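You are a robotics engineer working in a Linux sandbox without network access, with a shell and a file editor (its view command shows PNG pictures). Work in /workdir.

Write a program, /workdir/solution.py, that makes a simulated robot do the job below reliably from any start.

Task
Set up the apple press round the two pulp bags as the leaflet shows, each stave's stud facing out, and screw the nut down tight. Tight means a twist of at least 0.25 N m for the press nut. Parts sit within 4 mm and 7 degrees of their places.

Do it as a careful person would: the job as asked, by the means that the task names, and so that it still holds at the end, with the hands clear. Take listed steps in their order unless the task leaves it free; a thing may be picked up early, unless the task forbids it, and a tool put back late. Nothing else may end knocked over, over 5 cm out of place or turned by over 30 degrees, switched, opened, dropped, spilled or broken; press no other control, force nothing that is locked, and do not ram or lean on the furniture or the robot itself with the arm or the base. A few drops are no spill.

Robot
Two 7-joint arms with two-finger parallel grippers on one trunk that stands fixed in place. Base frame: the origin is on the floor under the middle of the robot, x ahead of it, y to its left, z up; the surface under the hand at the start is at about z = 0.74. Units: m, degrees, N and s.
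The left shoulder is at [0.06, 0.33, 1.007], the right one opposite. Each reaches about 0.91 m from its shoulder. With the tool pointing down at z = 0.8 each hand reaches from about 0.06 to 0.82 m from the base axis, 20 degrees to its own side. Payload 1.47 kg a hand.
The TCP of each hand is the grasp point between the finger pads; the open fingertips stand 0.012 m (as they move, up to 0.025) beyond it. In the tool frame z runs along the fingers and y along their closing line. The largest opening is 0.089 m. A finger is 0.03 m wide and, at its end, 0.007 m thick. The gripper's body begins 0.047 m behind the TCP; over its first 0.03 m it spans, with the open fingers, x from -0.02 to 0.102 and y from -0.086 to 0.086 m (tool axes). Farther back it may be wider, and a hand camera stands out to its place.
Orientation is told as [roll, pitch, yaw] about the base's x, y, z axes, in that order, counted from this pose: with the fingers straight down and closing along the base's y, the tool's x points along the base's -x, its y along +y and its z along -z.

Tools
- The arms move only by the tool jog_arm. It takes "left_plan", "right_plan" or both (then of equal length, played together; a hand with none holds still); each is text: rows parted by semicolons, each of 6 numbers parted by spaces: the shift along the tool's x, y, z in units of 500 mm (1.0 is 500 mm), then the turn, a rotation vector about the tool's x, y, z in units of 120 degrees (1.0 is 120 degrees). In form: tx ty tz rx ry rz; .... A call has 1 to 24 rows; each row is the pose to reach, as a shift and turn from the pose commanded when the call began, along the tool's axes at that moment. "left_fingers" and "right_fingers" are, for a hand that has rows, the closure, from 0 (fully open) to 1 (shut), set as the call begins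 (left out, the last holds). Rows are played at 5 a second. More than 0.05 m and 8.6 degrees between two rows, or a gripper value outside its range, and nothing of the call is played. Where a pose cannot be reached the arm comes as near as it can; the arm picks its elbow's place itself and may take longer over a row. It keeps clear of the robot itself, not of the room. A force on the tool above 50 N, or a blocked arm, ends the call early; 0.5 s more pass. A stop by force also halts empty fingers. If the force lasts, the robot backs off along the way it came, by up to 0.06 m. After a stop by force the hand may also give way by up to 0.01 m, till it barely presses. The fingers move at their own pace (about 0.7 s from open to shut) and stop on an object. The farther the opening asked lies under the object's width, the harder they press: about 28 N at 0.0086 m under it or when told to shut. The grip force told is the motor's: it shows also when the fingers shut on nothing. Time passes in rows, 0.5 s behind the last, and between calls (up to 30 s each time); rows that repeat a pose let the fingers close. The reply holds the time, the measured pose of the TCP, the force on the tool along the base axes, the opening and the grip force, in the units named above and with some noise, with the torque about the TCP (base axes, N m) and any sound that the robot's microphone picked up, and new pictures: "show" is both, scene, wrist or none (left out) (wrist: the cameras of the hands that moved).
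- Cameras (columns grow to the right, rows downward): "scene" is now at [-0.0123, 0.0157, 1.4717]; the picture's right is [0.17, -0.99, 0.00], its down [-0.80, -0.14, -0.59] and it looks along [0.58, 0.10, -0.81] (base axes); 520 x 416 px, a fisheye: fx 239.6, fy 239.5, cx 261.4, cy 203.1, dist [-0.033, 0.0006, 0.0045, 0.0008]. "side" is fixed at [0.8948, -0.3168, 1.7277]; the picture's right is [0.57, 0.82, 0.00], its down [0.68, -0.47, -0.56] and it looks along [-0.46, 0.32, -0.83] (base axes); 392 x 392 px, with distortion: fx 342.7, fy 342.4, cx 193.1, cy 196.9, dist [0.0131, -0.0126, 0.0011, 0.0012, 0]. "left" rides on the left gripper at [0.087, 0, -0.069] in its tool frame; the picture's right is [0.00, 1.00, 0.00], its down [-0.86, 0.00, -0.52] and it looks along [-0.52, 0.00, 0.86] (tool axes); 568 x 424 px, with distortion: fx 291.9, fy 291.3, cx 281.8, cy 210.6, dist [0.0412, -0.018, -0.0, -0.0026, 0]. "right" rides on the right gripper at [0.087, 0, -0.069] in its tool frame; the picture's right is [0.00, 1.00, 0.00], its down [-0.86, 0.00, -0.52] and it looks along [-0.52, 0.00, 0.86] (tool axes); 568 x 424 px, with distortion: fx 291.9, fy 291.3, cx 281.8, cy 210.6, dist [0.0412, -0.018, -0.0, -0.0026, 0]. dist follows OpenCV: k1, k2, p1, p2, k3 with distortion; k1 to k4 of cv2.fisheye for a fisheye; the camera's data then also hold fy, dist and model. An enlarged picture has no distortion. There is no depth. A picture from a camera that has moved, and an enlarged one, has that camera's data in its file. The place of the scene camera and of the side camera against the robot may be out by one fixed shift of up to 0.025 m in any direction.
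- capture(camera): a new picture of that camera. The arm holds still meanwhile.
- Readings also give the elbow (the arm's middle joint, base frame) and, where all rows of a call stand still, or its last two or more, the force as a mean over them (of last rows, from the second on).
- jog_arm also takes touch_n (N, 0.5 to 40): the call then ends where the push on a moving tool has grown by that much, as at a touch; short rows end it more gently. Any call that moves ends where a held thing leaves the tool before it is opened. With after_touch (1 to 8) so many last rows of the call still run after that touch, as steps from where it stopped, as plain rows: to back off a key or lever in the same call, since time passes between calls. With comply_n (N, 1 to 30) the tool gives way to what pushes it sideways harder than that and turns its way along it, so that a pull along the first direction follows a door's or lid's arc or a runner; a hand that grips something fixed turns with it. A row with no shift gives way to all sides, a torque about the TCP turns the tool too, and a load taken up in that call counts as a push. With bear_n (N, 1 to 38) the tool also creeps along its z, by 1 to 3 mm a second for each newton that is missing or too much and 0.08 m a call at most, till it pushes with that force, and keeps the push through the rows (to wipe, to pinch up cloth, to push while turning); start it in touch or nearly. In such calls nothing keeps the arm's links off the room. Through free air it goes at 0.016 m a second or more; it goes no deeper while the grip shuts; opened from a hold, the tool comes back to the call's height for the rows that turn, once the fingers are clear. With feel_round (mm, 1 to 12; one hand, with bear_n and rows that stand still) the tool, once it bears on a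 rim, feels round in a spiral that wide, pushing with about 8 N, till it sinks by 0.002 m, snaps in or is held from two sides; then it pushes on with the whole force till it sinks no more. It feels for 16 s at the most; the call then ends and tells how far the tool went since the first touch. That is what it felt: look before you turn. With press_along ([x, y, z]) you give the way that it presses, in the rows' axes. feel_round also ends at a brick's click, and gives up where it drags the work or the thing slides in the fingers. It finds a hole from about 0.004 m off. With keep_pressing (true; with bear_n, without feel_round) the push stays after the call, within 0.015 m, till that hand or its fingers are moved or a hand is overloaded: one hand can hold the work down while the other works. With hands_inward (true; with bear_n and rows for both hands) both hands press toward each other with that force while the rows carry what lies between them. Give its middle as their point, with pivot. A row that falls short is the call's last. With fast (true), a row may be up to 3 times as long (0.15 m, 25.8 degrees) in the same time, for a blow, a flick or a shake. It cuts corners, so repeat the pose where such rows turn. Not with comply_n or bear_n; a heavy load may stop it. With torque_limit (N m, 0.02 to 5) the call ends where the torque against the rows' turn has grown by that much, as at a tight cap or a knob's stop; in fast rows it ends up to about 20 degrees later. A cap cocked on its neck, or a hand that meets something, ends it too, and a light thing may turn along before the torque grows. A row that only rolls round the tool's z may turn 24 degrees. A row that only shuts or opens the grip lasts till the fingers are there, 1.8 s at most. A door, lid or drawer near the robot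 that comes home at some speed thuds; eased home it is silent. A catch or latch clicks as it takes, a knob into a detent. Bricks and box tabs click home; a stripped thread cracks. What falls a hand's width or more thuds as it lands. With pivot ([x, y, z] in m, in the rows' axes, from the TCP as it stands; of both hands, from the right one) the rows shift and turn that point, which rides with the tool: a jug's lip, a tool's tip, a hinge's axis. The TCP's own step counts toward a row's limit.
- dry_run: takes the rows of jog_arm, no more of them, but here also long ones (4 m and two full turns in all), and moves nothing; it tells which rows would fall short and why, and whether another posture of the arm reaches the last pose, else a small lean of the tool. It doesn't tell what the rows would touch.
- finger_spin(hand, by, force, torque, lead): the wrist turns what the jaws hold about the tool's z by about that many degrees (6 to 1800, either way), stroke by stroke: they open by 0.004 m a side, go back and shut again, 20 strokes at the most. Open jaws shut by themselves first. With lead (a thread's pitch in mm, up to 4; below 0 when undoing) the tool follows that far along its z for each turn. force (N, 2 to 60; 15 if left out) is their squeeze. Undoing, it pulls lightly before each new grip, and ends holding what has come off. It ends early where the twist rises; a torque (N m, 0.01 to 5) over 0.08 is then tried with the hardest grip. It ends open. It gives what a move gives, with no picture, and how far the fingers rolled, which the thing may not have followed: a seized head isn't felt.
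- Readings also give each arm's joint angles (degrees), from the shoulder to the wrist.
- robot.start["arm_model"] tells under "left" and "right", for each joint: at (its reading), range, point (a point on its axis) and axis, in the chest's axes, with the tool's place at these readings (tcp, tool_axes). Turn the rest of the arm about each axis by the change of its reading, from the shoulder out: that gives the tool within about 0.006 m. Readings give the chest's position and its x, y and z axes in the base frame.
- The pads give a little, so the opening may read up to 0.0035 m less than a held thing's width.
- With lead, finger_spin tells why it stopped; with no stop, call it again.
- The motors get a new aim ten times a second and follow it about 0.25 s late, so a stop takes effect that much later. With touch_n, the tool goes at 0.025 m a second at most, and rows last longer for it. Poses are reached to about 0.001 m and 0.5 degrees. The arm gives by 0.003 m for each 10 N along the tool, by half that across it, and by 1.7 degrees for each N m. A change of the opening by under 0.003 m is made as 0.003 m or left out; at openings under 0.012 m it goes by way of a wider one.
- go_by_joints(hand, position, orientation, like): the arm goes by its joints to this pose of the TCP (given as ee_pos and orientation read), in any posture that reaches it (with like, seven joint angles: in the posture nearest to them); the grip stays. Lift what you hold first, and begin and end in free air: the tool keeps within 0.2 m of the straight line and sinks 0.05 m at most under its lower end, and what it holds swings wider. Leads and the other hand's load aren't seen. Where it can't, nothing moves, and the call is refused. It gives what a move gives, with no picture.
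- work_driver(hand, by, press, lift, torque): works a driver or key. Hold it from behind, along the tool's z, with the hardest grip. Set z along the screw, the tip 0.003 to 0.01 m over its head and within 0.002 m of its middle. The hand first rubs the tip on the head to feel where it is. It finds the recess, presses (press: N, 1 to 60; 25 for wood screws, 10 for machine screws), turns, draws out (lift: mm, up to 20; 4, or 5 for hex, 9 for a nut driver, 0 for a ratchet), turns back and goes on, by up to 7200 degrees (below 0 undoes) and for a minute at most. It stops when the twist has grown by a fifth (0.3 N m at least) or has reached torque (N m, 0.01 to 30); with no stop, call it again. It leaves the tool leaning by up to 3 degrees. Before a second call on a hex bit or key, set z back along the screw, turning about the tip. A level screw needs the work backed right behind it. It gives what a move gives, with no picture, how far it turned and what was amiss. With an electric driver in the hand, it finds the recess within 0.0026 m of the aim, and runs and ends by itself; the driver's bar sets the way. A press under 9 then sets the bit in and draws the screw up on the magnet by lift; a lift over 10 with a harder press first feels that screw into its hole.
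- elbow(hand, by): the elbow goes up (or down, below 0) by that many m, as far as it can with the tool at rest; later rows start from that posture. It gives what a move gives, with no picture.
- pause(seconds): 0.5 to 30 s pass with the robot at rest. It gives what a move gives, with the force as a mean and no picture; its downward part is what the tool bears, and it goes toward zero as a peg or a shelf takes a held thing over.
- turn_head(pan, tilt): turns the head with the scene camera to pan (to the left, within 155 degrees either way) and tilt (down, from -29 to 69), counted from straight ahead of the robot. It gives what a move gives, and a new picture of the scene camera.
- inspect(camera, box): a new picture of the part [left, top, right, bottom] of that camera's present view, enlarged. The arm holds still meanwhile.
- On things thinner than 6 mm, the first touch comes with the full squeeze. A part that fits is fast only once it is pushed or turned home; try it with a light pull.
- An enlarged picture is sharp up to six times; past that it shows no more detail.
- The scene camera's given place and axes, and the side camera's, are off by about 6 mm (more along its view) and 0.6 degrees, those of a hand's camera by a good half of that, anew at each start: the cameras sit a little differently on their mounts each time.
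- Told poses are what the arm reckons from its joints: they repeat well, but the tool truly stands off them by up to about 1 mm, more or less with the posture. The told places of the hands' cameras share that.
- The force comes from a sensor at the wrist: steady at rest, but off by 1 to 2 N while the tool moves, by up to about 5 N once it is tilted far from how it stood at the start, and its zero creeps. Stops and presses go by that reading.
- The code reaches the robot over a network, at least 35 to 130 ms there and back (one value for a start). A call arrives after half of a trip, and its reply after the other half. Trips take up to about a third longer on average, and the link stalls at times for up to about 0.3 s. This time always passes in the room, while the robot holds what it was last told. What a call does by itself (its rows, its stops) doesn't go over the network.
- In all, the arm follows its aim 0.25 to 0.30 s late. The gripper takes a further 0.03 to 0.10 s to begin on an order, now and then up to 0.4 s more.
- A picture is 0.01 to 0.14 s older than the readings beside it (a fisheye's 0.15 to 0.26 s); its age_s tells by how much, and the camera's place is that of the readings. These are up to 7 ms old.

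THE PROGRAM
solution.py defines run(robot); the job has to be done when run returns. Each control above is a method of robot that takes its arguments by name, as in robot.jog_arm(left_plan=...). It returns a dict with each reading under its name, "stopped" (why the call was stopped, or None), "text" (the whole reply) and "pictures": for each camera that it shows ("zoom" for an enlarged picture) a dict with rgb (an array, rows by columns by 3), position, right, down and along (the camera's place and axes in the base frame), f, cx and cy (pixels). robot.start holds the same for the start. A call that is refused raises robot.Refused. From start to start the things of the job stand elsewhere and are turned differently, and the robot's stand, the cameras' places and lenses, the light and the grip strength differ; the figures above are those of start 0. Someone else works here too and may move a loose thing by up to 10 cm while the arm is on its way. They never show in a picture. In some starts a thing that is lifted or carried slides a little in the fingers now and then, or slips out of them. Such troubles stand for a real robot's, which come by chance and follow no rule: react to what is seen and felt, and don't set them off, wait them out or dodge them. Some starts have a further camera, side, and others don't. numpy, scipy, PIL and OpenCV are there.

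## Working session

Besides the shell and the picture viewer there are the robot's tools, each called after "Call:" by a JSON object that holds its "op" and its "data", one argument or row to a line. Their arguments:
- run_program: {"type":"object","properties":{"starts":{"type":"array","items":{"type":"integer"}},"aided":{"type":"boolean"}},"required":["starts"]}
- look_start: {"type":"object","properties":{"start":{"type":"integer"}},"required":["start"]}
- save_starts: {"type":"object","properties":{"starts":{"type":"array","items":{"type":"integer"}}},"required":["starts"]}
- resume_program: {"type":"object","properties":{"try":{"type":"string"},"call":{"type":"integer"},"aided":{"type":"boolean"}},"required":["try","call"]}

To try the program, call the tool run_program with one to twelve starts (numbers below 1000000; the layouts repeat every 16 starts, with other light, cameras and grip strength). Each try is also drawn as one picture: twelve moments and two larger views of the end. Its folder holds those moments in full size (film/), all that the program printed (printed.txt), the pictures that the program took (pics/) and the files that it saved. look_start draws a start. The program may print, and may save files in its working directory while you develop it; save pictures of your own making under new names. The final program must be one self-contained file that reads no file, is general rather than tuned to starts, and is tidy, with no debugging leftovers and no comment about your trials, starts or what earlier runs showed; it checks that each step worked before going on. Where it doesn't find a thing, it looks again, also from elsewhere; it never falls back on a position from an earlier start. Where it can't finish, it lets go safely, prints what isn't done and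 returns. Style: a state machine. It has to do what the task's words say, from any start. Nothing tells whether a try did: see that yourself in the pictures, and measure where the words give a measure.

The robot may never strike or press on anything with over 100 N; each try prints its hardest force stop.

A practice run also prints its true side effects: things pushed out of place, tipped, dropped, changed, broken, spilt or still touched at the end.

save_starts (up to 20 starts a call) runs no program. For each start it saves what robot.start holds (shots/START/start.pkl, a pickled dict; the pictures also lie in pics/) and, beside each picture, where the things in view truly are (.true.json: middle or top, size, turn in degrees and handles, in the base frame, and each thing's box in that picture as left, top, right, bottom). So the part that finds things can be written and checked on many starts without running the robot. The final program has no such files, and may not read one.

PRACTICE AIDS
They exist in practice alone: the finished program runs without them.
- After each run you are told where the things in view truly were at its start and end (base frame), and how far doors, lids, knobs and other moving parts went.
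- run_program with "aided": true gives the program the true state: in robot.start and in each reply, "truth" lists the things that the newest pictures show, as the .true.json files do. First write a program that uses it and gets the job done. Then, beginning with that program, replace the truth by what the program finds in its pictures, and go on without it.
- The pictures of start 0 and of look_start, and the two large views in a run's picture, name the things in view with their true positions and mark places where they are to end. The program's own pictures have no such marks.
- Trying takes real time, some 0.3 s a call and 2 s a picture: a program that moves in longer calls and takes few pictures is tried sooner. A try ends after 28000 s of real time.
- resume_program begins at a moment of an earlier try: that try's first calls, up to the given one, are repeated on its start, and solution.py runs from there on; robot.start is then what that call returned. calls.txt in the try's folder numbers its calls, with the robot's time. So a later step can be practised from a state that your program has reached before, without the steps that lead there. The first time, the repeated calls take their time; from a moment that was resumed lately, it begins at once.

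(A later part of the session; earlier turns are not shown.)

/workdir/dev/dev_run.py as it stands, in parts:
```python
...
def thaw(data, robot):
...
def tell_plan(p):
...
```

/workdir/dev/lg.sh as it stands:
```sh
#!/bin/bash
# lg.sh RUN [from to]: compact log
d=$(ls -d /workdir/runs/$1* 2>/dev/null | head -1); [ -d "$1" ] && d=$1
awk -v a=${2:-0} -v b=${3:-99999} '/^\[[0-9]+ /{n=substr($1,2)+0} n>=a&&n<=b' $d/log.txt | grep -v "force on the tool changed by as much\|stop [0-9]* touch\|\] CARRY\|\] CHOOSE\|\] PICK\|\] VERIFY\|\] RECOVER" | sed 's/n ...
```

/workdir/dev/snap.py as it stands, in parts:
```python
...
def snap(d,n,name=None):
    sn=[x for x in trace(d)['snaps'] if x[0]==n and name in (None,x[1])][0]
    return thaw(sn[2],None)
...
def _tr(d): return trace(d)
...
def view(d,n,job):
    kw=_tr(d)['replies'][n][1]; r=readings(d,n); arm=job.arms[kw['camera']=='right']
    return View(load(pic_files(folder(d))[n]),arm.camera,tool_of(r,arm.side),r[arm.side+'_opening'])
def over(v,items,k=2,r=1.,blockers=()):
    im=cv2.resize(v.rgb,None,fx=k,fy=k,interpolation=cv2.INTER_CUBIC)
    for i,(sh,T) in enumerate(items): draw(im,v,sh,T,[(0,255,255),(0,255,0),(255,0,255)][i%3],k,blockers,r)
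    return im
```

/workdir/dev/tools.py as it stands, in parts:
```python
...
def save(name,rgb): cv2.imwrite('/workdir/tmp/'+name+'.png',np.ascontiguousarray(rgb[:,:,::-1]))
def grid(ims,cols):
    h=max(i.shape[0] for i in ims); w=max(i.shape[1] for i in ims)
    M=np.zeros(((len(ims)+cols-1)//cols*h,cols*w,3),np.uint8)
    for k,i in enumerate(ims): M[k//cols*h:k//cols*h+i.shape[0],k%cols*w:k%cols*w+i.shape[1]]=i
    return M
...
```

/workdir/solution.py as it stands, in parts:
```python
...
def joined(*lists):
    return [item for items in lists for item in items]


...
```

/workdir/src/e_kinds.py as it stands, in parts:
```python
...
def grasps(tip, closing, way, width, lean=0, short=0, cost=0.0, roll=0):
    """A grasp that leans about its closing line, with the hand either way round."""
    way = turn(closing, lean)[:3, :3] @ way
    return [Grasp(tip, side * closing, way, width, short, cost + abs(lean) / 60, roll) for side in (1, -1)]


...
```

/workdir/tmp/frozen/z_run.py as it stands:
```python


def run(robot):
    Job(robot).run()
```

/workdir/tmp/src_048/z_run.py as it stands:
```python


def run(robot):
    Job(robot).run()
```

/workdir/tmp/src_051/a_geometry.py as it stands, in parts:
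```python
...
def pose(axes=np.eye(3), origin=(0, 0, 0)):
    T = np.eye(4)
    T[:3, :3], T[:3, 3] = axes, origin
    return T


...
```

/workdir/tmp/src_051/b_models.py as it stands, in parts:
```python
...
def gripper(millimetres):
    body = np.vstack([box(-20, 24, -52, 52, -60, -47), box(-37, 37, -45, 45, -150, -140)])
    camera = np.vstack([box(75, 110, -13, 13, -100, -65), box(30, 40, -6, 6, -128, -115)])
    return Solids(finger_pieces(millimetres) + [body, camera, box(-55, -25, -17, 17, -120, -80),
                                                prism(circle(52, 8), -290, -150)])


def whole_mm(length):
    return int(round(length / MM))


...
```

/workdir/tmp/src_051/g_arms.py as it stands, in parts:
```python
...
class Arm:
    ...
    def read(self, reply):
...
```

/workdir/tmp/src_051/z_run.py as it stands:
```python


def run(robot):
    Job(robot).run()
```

```bash
cd /workdir; for s in 616 617 618 619; do echo == $s; W=190 bash dev/lg.sh 057_start$s | grep -v "refit stave\|stud\|press press" | sed -n '/across only/,$p' | head -34; done;  python3 - <<'E'
exec(open('dev/snap.py').read())
ims=[]
d='057_start619'; T=_tr(d)
for x in T['snaps']:
    if x[1]=='pick' and x[0]>80:
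        job=thaw(x[2],None); v=view(d,x[0],job)
        ims.append(over(v,[job.plan.part.body,(gripper(whole_mm(job.plan.opening)),job.plan.tool)][:1],k=1.2))
        print(x[0],tell_plan(job.plan),job.plan.part.pose[:3,0],job.plan.part.pose[:3,2])
save('a',grid(ims,3))
E
```

```text
== 616
 across only 20
[69 t=142,33] SURVEY 
 found press:1 leafl:1 rack:2 bag:2 tray:1 bridg:1 hoop:1 washe:1 nut:1 half :2 stave:10 
[76 t=152,36] LOOK Pick l bag at [415 202 782] tip [30 -28 80] z [0.16 -0.07 -0.98] o0.05 way 2
 refit bag True q 0.596 c 0.996 n 53.0 [0.1 1. 0.6 -0. -0. 0.2]
 ease [-0. -0.1 -0. 0.1 0.2 0.1] [-0.1 -0.5 0.3]
 grip 37.6 [0.1 -0.3 0.6] [0.6 0. 0.2]
[82 t=165,37] LINE_UP Placing l bag at [417 202 903] tip [507 -80 856] z [0.18 0. -0.98] o0.048 seat 1
 load bag q 0.637 n 53.0 [0.1 -0.6 0.6 -0.8 0.6 0.5]
[85 t=172,37] SEAT 
 feel True [1.1 -0.1 -7.1 -0.1 0.1 -0.1] [-0.6 -0.3 -1.8 0.03 -0.02 0.01]
 seated bag True q 0.646 n 53.0 [0.5 0.3 0.8 -0.7 0.2 0.3]
END 90 180.2 37.353
== 617
 across only 20
[69 t=136,32] SURVEY 
 found press:1 leafl:1 rack:2 bag:2 tray:1 bridg:1 hoop:1 washe:0 nut:1 half :2 stave:10 MISSING washer
[76 t=143,40] LOOK Pick l bag at [418 241 782] tip [30 -28 80] z [0.17 0.02 -0.98] o0.05 way 2
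 refit bag True q 0.655 c 0.992 n 53.0 [0.4 1.6 0.6 -0. -0. 0.2]
 ease [-0.1 -0.3 -0.4 -0. -0.4 -0.2] [-0.2 0. 0.5]
 grip 37.6 [-0.2 -0.1 0.6] [0. -0.4 0.1]
[82 t=161,40] LINE_UP Placing l bag at [420 241 902] tip [507 -80 856] z [0.17 -0. -0.99] o0.048 seat 1
 load bag q 0.642 n 53.0 [0.1 -0.8 0.8 -0.3 0.6 1. ]
[85 t=167,41] SEAT 
 feel True [1.7 0.6 -7.2 -0.2 0.2 0.2] [-0.6 0.3 -1.2 -0.03 -0.01 0.01]
 seated bag True q 0.652 n 53.0 [0.9 0.6 1.2 -1.2 0.5 0.1]
END 90 175.1 40.982
== 618
 across only 20
[71 t=145,65] SURVEY 
 refit half plate False q 0.716 c 0.932 n 516.0 [-0.9 -0.1 -0.3 0. 0. 0.1]
 found press:1 leafl:1 rack:2 bag:2 tray:1 bridg:1 hoop:1 washe:1 nut:1 half :2 stave:10 
[78 t=154,80] LOOK Pick l bag at [375 336 782] tip [30 33 78] z [-0.37 0.04 -0.93] o0.05 way 2
 refit bag True q 0.624 c 0.961 n 98.0 [-0.5 -0. 0.6 -0.1 -0. 0.7]
 ease [-0.3 -0.4 0.4 -0.2 -0.1 -0.2] [0.3 0.1 0. ]
 grip 37.2 [0.8 0.2 0.2] [-0.3 0. 0. ]
[85 t=181,81] LINE_UP Placing l bag at [374 336 903] tip [518 70 855] z [-0.37 -0. -0.93] o0.048 seat 1
 load bag q 0.653 n 75.0 [0.3 0.9 1.8 -0. 0.4 -0.3]
[89 t=188,81] SEAT 
 feel True [-3. 0.3 -7.7 -0.1 0. 0.3] [0.2 0.1 -2.5 -0.03 -0.02 0. ]
 seated bag True q 0.625 n 92.0 [1. 1. -0.5 0.5 0.4 -0.3]
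END 94 196.4 81.288
== 619
 across only 20
 SOUND 69 ['heard: thud']
[70 t=144,37] SURVEY 
 found press:1 leafl:1 rack:2 bag:2 tray:1 bridg:1 hoop:1 washe:1 nut:1 half :2 stave:10 
[79 t=159,43] LOOK Pick l bag at [405 157 762] tip [14 0 32] z [0.03 0.37 -0.93] o0.089 way 3
 refit bag True q 0.683 c 0.962 n 116.0 [0.1 -1. 0.7 -0.4 0.4 -0. ]
 ease [-0.2 0.9 -15.4 -0.1 0.3 -0.2] [-1.1 0. 0.8]
 SETBACK the fingers met something on their way to the bag
[85 t=175,44] SURVEY 
 found press:1 leafl:1 rack:2 bag:2 tray:1 bridg:1 hoop:1 washe:1 nut:1 half :2 stave:10 
[91 t=181,53] LOOK Pick r bag at [404 156 762] tip [14 0 32] z [0.04 0.35 -0.94] o0.089 way 3
 refit bag True q 0.692 c 0.969 n 116.0 [0.3 -0.9 0.6 -0.7 0.5 0. ]
 ease [0.5 0.1 -14.8 -0.1 -0.2 -0. ] [0.8 0. -0.1]
 SETBACK the fingers met something on their way to the bag
[99 t=206,53] SURVEY 
 found press:1 leafl:1 rack:2 bag:2 tray:1 bridg:1 hoop:1 washe:1 nut:1 half :2 stave:10 
[139 t=265,70] LOOK Pick l bag at [405 157 761] tip [14 0 32] z [0.01 0.34 -0.94] o0.089 way 3
 refit bag True q 0.647 c 0.972 n 116.0 [-0.3 0.5 -1. 0.3 -0.3 0. ]
 ease [-0.2 0.1 -14.4 0.3 -0.4 0. ] [-1. 0.3 0.9]
 SETBACK the fingers met something on their way to the bag
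END 143 287.4 69.826
81 Pick l bag at [405 156 761] tip [14  0 32] z [ 0.02  0.37 -0.93] opening 0.089 way 3 [ 0.02  0.37 -0.93] [ 1.   -0.09 -0.01]
95 Pick r bag at [405 156 761] tip [14  0 32] z [ 0.03  0.35 -0.94] opening 0.089 way 3 [ 0.03  0.35 -0.94] [ 1.   -0.09 -0.  ]
141 Pick l bag at [404 157 762] tip [14  0 32] z [ 0.01  0.34 -0.94] opening 0.089 way 3 [ 0.01  0.34 -0.94] [ 0.99 -0.1  -0.02]
```

View /workdir/tmp/a.png

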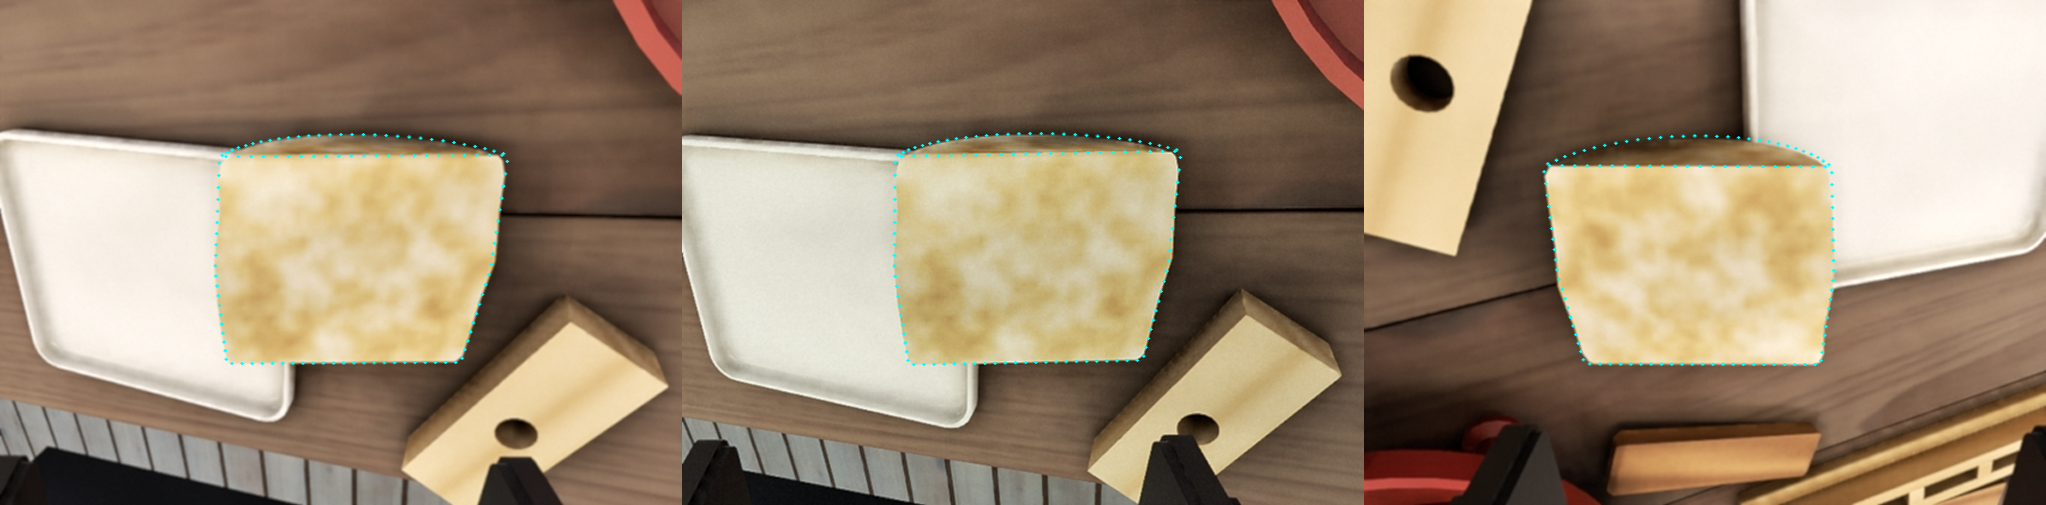

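```bash
cd /workdir && ls && grep -n "across" src/*.py | head -30 && cat dev/build.py
```

```text
dev
exp
pics
runs
shots
solution.py
src
start0
tmp
src/a_geometry.py:210:            across = back @ U
src/a_geometry.py:211:            corners = place(across, other.corners)
src/a_geometry.py:213:                within = solids.nearest(place(across, other.skin), within)
src/a_geometry.py:214:                within = other.nearest(place(inverse(across), solids.skin), within)
src/c_views.py:83:    """For each pixel, the offset across `along` to the best edge within reach, and its contrast."""
src/c_views.py:86:    across = along[:, ::-1] * [-1, 1]
src/c_views.py:87:    line = pixels[:, None] + offsets[:, None] * across[:, None]
src/c_views.py:128:        across = along[:, ::-1] * [-1, 1]
src/c_views.py:129:        slant = (across * (pixels - view.centre)).sum(1) / view.f
src/c_views.py:130:        normal = np.column_stack([across, -slant]) @ (inverse(T) @ view.pose)[:3, :3].T
src/e_kinds.py:47:    """From the top, as a bag is set in; and by top and bottom or across its flat face, where it has tipped over."""
src/e_kinds.py:52:    across = joined(*[grasps((30, 0, z), Y, X, 77, lean, 6, 1) for z, lean in ((32, 0), (38, -20))])
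src/e_kinds.py:53:    return setting, lying + across
"""build.py [final] [exp.py] [resume=RUN:CALL[:state]]: joins src parts into solution.py"""
import sys,glob,pickle,base64
parts=sorted(glob.glob('/workdir/src/[a-y]_*.py'))
parts+=['/workdir/src/z_run.py'] if 'final' in sys.argv else ['/workdir/dev/dev_run.py']+[a for a in sys.argv[1:] if a.endswith('.py')]
s=''.join(open(f).read() for f in parts)
for a in sys.argv[1:]:
    if a.startswith('resume='):
        run,n,*name=a[7:].split(':')
        snaps=pickle.load(open(glob.glob(f'/workdir/runs/{run}*/trace.pkl')[0],'rb'))['snaps']
        snap=[x for x in snaps if x[0]==int(n)]
        snap=([x for x in snap if name and x[1]==name[0]] or snap)[0]
        snap=(snap[0],name[0] if name else snap[1],snap[2]); print('resume at',snap[:2])
        s=s.replace('RESUME = None','RESUME = %r'%base64.b85encode(pickle.dumps(snap)))
compile(s,'solution.py','exec')
open('/workdir/solution.py','w').write(s); print(len(s.splitlines()),'lines')
```

```bash
cd /workdir && sed -n 1,140p src/e_kinds.py && diff -r tmp/src_051 src
```

```text
# ---------------------------------------------------------------- the kinds of things

class Grasp:
    """A way to hold a part, from where the fingertips' middle goes (millimetres, in the part's frame).

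    The fingers may stop short of that by up to `short`; `cost` tells how much other grasps are preferred.
    As they shut, they turn the part by `roll` about its z axis.
    """

    def __init__(self, tip, closing, way, width, short, cost, roll):
        self.width, self.short, self.cost, self.roll = width * MM, short * MM, cost, turn(Z, roll)
        self.pose = self.roll @ frame(np.multiply(tip, MM), closing, way) @ shift(0, 0, -fingertip(self.width))


def grasps(tip, closing, way, width, lean=0, short=0, cost=0.0, roll=0):
    """A grasp that leans about its closing line, with the hand either way round."""
    way = turn(closing, lean)[:3, :3] @ way
    return [Grasp(tip, side * closing, way, width, short, cost + abs(lean) / 60, roll) for side in (1, -1)]


def stave_grasps():
    """By the faces at the top end, as a stave is set in; the same at the bottom end; and all other ways."""
    setting, reverse = (
        joined(*[grasps((0, side * aside, end * (56 - depth)), X, -end * Z, 10, side * end * lean,
                        cost=abs(lean - 21) / 40)
                 for side in (1, -1) for lean, depth, aside in ((21, 18, 4), (28, 17, 6), (16, 16, 0), (36, 11, 6))])
        for end in (1, -1))
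    for grasp in setting + reverse:
        seen_end_on = inverse(grasp.pose)[0, 3] < 0
        grasp.cost += 1.2 * seen_end_on
    flat = joined(*[grasps((face * (6.5 - abs(lean) / 5), 0, z), Y, face * X, 30, lean, 6, abs(z + 4) / 25)
                    for face in (1, -1) for z in (-4, 4, -12, 12, -22, 22, -34, 34, -46, 46)
                    for lean in (0, 14, -14, 28, -28) if abs(z) < 40 or face * lean * z <= 0])
    on_edge = joined(*[grasps((0, edge * 8, z), X, edge * Y, 10, lean, 6, 0.3)
                       for edge in (1, -1) for z in (-4, -22, -40) for lean in (0, 25, -25)])
    steep = joined(*[grasps((0, 0, z), Y, face * X, 30, lean, 0, 0.2 + abs(z + 8) / 25)
                     for face in (1, -1) for z in (-8, -24, -40, 30) for lean in (45, -45, 65, -65)])
    askew = joined(*[grasps((face * (4 - abs(lean) / 5), 0, z), Y, face * X, 30, lean, 3, 1 + abs(z + 4) / 25, roll)
                     for face in (1, -1) for z in (-4, 14, -22, 36, -40)
                     for lean in (0, 14, -14) for roll in (14, -14)])
    return setting, reverse, flat + on_edge + steep + askew


def bag_grasps():
    """From the top, as a bag is set in; and by top and bottom or across its flat face, where it has tipped over."""
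    setting = joined(*[grasps((30, side * aside, 56), X, -Z, 38, -side * lean, cost=(aside - 24) / 10)
                       for side in (1, -1) for aside in (24, 26) for lean in (10, 22)])
    lying = joined(*[grasps((x - face * lean / 5, side * 23, 40), Z, face * X, 80, -side * face * lean, 6)
                     for x, face in ((40, 1), (14, -1)) for side in (1, -1) for lean in (0, 20)])
    across = joined(*[grasps((30, 0, z), Y, X, 77, lean, 6, 1) for z, lean in ((32, 0), (38, -20))])
    return setting, lying + across


def hoop_grasps():
    """By an ear, as near to the ring as can be: the hoop's weight all but turns it in the fingers."""
    return joined(*[grasps((0, side * out, 1.5 + abs(lean) / 4), X, -Z, 18, lean, 2, abs(lean) / 15)
                    for side in (1, -1) for lean, out in ((0, 89.3), (15, 91), (-15, 91))])


def plate_grasps():
    return joined(*[grasps((x, 0, z), Y, -Z, 68, lean, cost=cost) for x, z, lean, cost in (
        (19, 27, 12, 0), (19, 30, 0, 0.3), (16, 30, 12, 0.4), (17, 31, 24, 0.4), (17, 33, -12, 0.8))])


def bridge_grasps():
    return joined(*[grasps((0, y, 7 + abs(lean) / 5), X, -Z, 40, lean, 6, abs(y) / 30)
                    for y in (0, 20, -20, 36, -36) for lean in (0, 20, -20)])


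def corner_grasps(closings, width, short):
    """With the fingers' corners, the hand leaning well aside: to get a small part out from beside the press."""
    return joined(*[grasps(1.3 * Z + 15 * np.sign(lean) * place(turn(closing, lean), np.cross(Z, closing)),
                           closing, -Z, width, lean, short, 1)
                    for closing in closings for lean in (25, -25, 40, -40, 55, -55)])


def turns(step, span=360):
    return [turn(Z, a) for a in range(0, span, step)]


class Kind:
    """What all parts of one kind have in common.

    `rests` are the ways they may lie, and `tipped` more such ways after a fall. `sure` is the quality of a
    fit that leaves no doubt, and `lookalikes` are small changes of pose that a fit may have missed. `seats`
    lists their places on the press, each in all its turns. A part is lined up at `entry` from its seat, in
    its own frame, and then goes straight down, held by one of the `setting` grasps; on its way it is measured
    at the `halts` over the entry. `slack` is the room to leave at each open finger, and `stances` are the ways
    to put a part down. A part that stops less than `leeway` over its seat slips in by itself, and the fingers
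    need no room for the last `drop` of the way. It is carried at `speed` at the most.
    """

    def __init__(self, name, shape, count, colour, rests, sure=0.6, lookalikes=(), seats=(), entry=(0, 0, 0),
                 setting=(), other=(), slack=(4.5, 3, 2), stances=(np.eye(4),), leeway=4, drop=0, halts=(0,),
                 speed=np.inf, tipped=()):
        self.name, self.shape, self.count, self.colour, self.rests = name, shape, count, colour, rests
        self.sure, self.lookalikes, self.seats, self.entry = sure, lookalikes, seats, np.multiply(entry, MM)
        self.setting, self.grasps, self.slack = setting, [*setting, *other], np.multiply(slack, MM)
        self.stances, self.leeway, self.drop = stances, leeway * MM, drop * MM
        self.halts, self.speed, self.tipped = np.multiply(halts, MM), speed, tipped


def seats_at(height, *groups):
    return [[raised(T, height * MM) for T in group] for group in groups]


STAVE_RESTS = [Rest(BOARD, 180, 7.5, turn(Y, 90), height * MM) for height in (3, 16)] + [
    Rest(BOARD, 360, 7.5 if slope < 40 else 15, turn(Y, 90 - slope), 2 * MM) for slope in (10, 20, 32, 48, 70)] + [
    Rest(BOARD, 180, 15), Rest(BOARD, 180, 7.5, turn(X, 90))]
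STAVE_ROLLS = [shift(x * MM, 0, 0) for x in (-9, 9)] + [turn(Z, a) for a in (-25, 25, 90)]
STAVE_TWINS = [np.eye(4), turn(X, 180), turn(Y, 180), turn(Z, 180)]
STAVE_TOPS, STAVE_BOTTOMS, STAVE_SIDES = stave_grasps()
BAG_TWINS = [np.eye(4), shift(0, 0, 80 * MM) @ turn(X, 180)]
HALVES = [turn(Z, 90)], [turn(Z, -90)]

BASES = Kind('press base', PRESS, 1, RED, (), lookalikes=turns(6, 36))
LEAFLETS = Kind('leaflet', LEAFLET, 1, WHITE, [Rest(LEAFLET, 90, 2, before=30 * MM)], 0.55,
                [shift(x * MM, y * MM, 0) for x in (-10, 0, 10) for y in (-45, -30, -15, 0, 15, 30, 45)])
RACKS = Kind('rack', RACK, 2, PALE + 0.6 * WOOD, [Rest(RACK, 180, 4, above=20 * MM)],
             lookalikes=[shift(0, y * MM, 0) for y in (-48, -20, -10, 10, 20, 48)]
             + [shift(x * MM, 0, 0) for x in (-16, -8, 8, 16)])
TRAYS = Kind('tray', TRAY, 1, WHITE, [Rest(TRAY, 180, 6, above=6 * MM)], 0.58,
             [turn(Z, 90)] + [shift(*by * MM, 0) for by in circle(10, 6)])
BAGS = Kind('bag', BAG, 2, PALE + 0.8 * WOOD, [Rest(BAG, 360, 8, height=2 * MM, above=68 * MM)], 0.5,
            [shift(-8 * MM, 0, 0), shift(8 * MM, 0, 0), shift(58 * MM, 0, 0) @ turn(Z, 180)]
            + [turn(Z, a) for a in (-36, -24, -12, 12, 24, 36)],
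            seats_at(36, *HALVES), (12, 0, 26), *bag_grasps(), slack=(6, 4),
            tipped=[Rest(BAG, 180 if abs(a) == 90 else 360, 10, turn(Y, a), 2 * MM) for a in (-90, -48, -24, 18, 90)])
STAVES = Kind('stave', STAVE, 10, WOOD, STAVE_RESTS, 0.62,
              [shift(0, 0, z * MM) for z in (-18, -9, 9, 18)],
              seats_at(92, *[[turn(Z, a) @ shift(SOCKET_RADIUS, 0, 0)] for a in SOCKET_ANGLES]), (22, 0, 28),
              STAVE_TOPS, STAVE_BOTTOMS + STAVE_SIDES, stances=[turn(Y, a) for a in range(0, 360, 90)], leeway=11)
HOOPS = Kind('hoop', HOOP, 1, GREY, [Rest(HOOP, 180, 6)], 0.55, turns(10, 180), seats_at(123, turns(180)),
             (0, 0, 45), hoop_grasps(), leeway=8, halts=(90, 0), speed=0.06)
PLATES = Kind('half plate', PLATE, 2, WOOD, [Rest(PLATE, 360, 10)], 0.6, [shift(60 * MM, 0, 0) @ turn(Z, 180)],
              seats_at(116, *HALVES), (14, 0, 42), plate_grasps())
BRIDGES = Kind('bridge', BRIDGE, 1, PALE + 0.5 * WOOD, [Rest(BRIDGE, 180, 7.5)], 0.6, (),
               seats_at(158, turns(180)), (0, 0, 62), bridge_grasps())
diff -r tmp/src_051/d_search.py src/d_search.py
129c129
<         self.maps = [(view, unexplained(view, colour, known)) for view in views]
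---
>         self.maps = {view: unexplained(view, colour, known) for view in views}
136c136,137
<                                             flags=cv2.INTER_LINEAR | cv2.WARP_INVERSE_MAP) for view, maps in self.maps)
---
>                                             flags=cv2.INTER_LINEAR | cv2.WARP_INVERSE_MAP)
>                         for view, maps in self.maps.items())
165a167,191
> 
>     def tumbled(self, shape, guess, count=800):
>         """The poses near a guess, turned any way, in which a shape's outline best matches that of the colour.
> 
>         Each of many random poses takes those of some random steps that better it.
>         """
>         random, corners, ways = np.random.default_rng(0), shape.corners - shape.middle, circle(1, 16)
>         whole = [view for view in self.maps if view.shows(place(guess, shape.corners), 10).all()]
>         shares = {view: cv2.GaussianBlur(self.maps[view][..., 0], None, view.f / 150)
>                   for view in best_views(whole, place(guess, shape.middle), 4)}
> 
>         def merit(poses, view):
>             pixels, depths = view.project(corners @ poses[:, :3, :3].transpose(0, 2, 1) + poses[:, None, :3, 3])
>             outline = np.take_along_axis(pixels, (pixels @ ways.T).argmax(1)[..., None], 1)
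>             step = 5 * MM * view.f / depths.mean() * ways
>             return (sample(shares[view], outline - step) - sample(shares[view], outline + step)).mean(1)
>         poses, merits = np.tile(guess @ shift(shape.middle), (count, 1, 1)), np.full(count, -np.inf)
>         for size in (20, *np.geomspace(1.5, 0.2, 100)):
>             tried, spins = poses.copy(), Rotation.from_rotvec(random.normal(0, size / 5, (count, 3)))
>             tried[:, :3, :3] = poses[:, :3, :3] @ spins.as_matrix()
>             tried[:, :3, 3] += random.normal(0, 5 * MM * min(size, 1), (count, 3))
>             tried[:, 2, 3] = np.maximum(tried[:, 2, 3], TABLE - (tried[:, 2, :3] @ corners.T).min(1))
>             found = sum(merit(tried, view) for view in shares)
>             poses[found > merits], merits = tried[found > merits], np.maximum(found, merits)
>         return list(poses[np.argsort(-merits)[:12]] @ shift(-shape.middle))
diff -r tmp/src_051/e_kinds.py src/e_kinds.py
47c47
<     """From the top, as a bag is set in; and by top and bottom, for a bag that has tipped over."""
---
>     """From the top, as a bag is set in; and by top and bottom or across its flat face, where it has tipped over."""
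52c52,53
<     return setting, lying
---
>     across = joined(*[grasps((30, 0, z), Y, X, 77, lean, 6, 1) for z, lean in ((32, 0), (38, -20))])
>     return setting, lying + across
diff -r tmp/src_051/f_bench.py src/f_bench.py
5c5
< MARGINS = 0.12, 0.04, -0.08
---
> MARGINS, SQUARE = (0.12, 0.04, -0.08), 5.5
215,216c215,219
<         """Whether the views show a part near enough to its seat. The thin hoop has to fit closely."""
<         fit = Fit(part.shape, part.pose, views, spread(3, 3, 3, 3, 3, 5), blockers=self.bodies(part))
---
>         """Whether the views show a part near enough to its seat, and not askew. The thin hoop has to fit closely."""
>         middle, skews = shift(part.shape.middle), (-8, 8) if part.kind in (BAGS, PLATES, BRIDGES) else ()
>         fits = [Fit(part.shape, part.pose @ middle @ turn(Z, angle) @ inverse(middle), views, spread(3, 3, 3, 3, 3, 5),
>                     blockers=self.bodies(part)) for angle in (0, *skews)]
>         fit = favouring(fits[0], [fit for fit in fits if apart(fit.pose, part.pose)[1] > SQUARE], 0.05)
218c221
<                 and apart(fit.pose, part.pose)[1] < 5.5
---
>                 and apart(fit.pose, part.pose)[1] < SQUARE
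258c261,262
<                     guesses += itertools.islice(space.guesses(kind.tipped), 2 * self.missing(kind) + 2 * effort)
---
>                     tipped = list(itertools.islice(space.guesses(kind.tipped), 2 * self.missing(kind) + 2 * effort))
>                     guesses += tipped + [space.tumbled(kind.shape, poses[0]) for poses in tipped if effort > 1]
```

```bash
cd /workdir && python3 - <<'E'
p='src/e_kinds.py'
s=open(p).read()
s=s.replace('''    """From the top, as a bag is set in; and by top and bottom or across its flat face, where it has tipped over."""''','''    """From the top, as a bag is set in; and by top and bottom, for a bag that has tipped over."""''')
s=s.replace('''    across = joined(*[grasps((30, 0, z), Y, X, 77, lean, 6, 1) for z, lean in ((32, 0), (38, -20))])
    return setting, lying + across''','''    return setting, lying''')
open(p,'w').write(s)
E
python3 dev/build.py final && awk 'length>120{print FILENAME": "FNR}' solution.py; grep -n -i -E "open\(|pickle|truth|debug|trial|start [0-9]|TODO|log\(|\.json|imwrite|np\.save" solution.py; python3 -m pyflakes solution.py 2>&1 | head; grep -n "#" solution.py | head -60; cat dev/ends.py; cat src/z_run.py
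```

```text
2534 lines
618:    red, green, blue = np.moveaxis(np.log(rgb + 6) - glare * np.log(1 - rgb / 262), -1, 0)
python3.13: No module named pyflakes
25:# ---------------------------------------------------------------- poses
93:# ---------------------------------------------------------------- shapes (given in millimetres)
246:# The press stands on the table with its spout towards -x. The other parts have z up as they are
247:# to sit on it, and the spindle as their z axis; a stave has its stud towards x and z.
308:# ---------------------------------------------------------------- the gripper, in the tool frame
356:# ---------------------------------------------------------------- pictures and edge fitting
609:# ---------------------------------------------------------------- finding things by their colours
808:# ---------------------------------------------------------------- the kinds of things
953:# The kinds that go from hand to hand, each with the grasps to take it by if no setting grasp is free.
956:# The leaflet's steps: a kind of part, and the seats to fill with it.
961:# ---------------------------------------------------------------- what is known of the bench
1232:# ---------------------------------------------------------------- the arms
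1237:# How a part may have moved in the fingers: slid, turned about the pads' middle, or been caught askew.
1755:# ---------------------------------------------------------------- planning
1757:# Each plan names the arm and the part, and the pose and posture in which the tool is to act.
2011:# ---------------------------------------------------------------- the job
2013:# Where the left camera looks from and at, counted from the press, and how it is turned; the right one mirrors it.
2019:# Things that lie this far before the press are near the bench's edge.
2135:    # ------------------------------------------------------------ finding things
2186:    # ------------------------------------------------------------ taking a part
2254:    # ------------------------------------------------------------ bringing it to its seat
2367:            # The studs reach only just under the hoop, so each stave is stood against its socket's outer wall.
2426:    # ------------------------------------------------------------ keeping the staves upright
2448:    # ------------------------------------------------------------ screwing the nut down
2492:    # ------------------------------------------------------------ after a setback, and at the end
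"""ends.py PREFIX: the last enlarged picture of each run into tmp/a.png"""
import sys,glob; sys.path.insert(0,'/workdir/dev')
from tools import *
ims=[]
for d in sorted(glob.glob(f'/workdir/runs/{sys.argv[1]}*')):
    f=sorted(glob.glob(d+'/pics/*.png'),key=lambda f:int(f.split('/')[-1].split('_')[0]))[-1]
    im=cv2.resize(cv2.cvtColor(cv2.imread(f),cv2.COLOR_BGR2RGB),(400,300),interpolation=cv2.INTER_AREA); cv2.putText(im,d[-3:],(5,20),0,.6,(0,255,255),2); ims.append(im)
save('a',grid(ims,5))


def run(robot):
    Job(robot).run()
```

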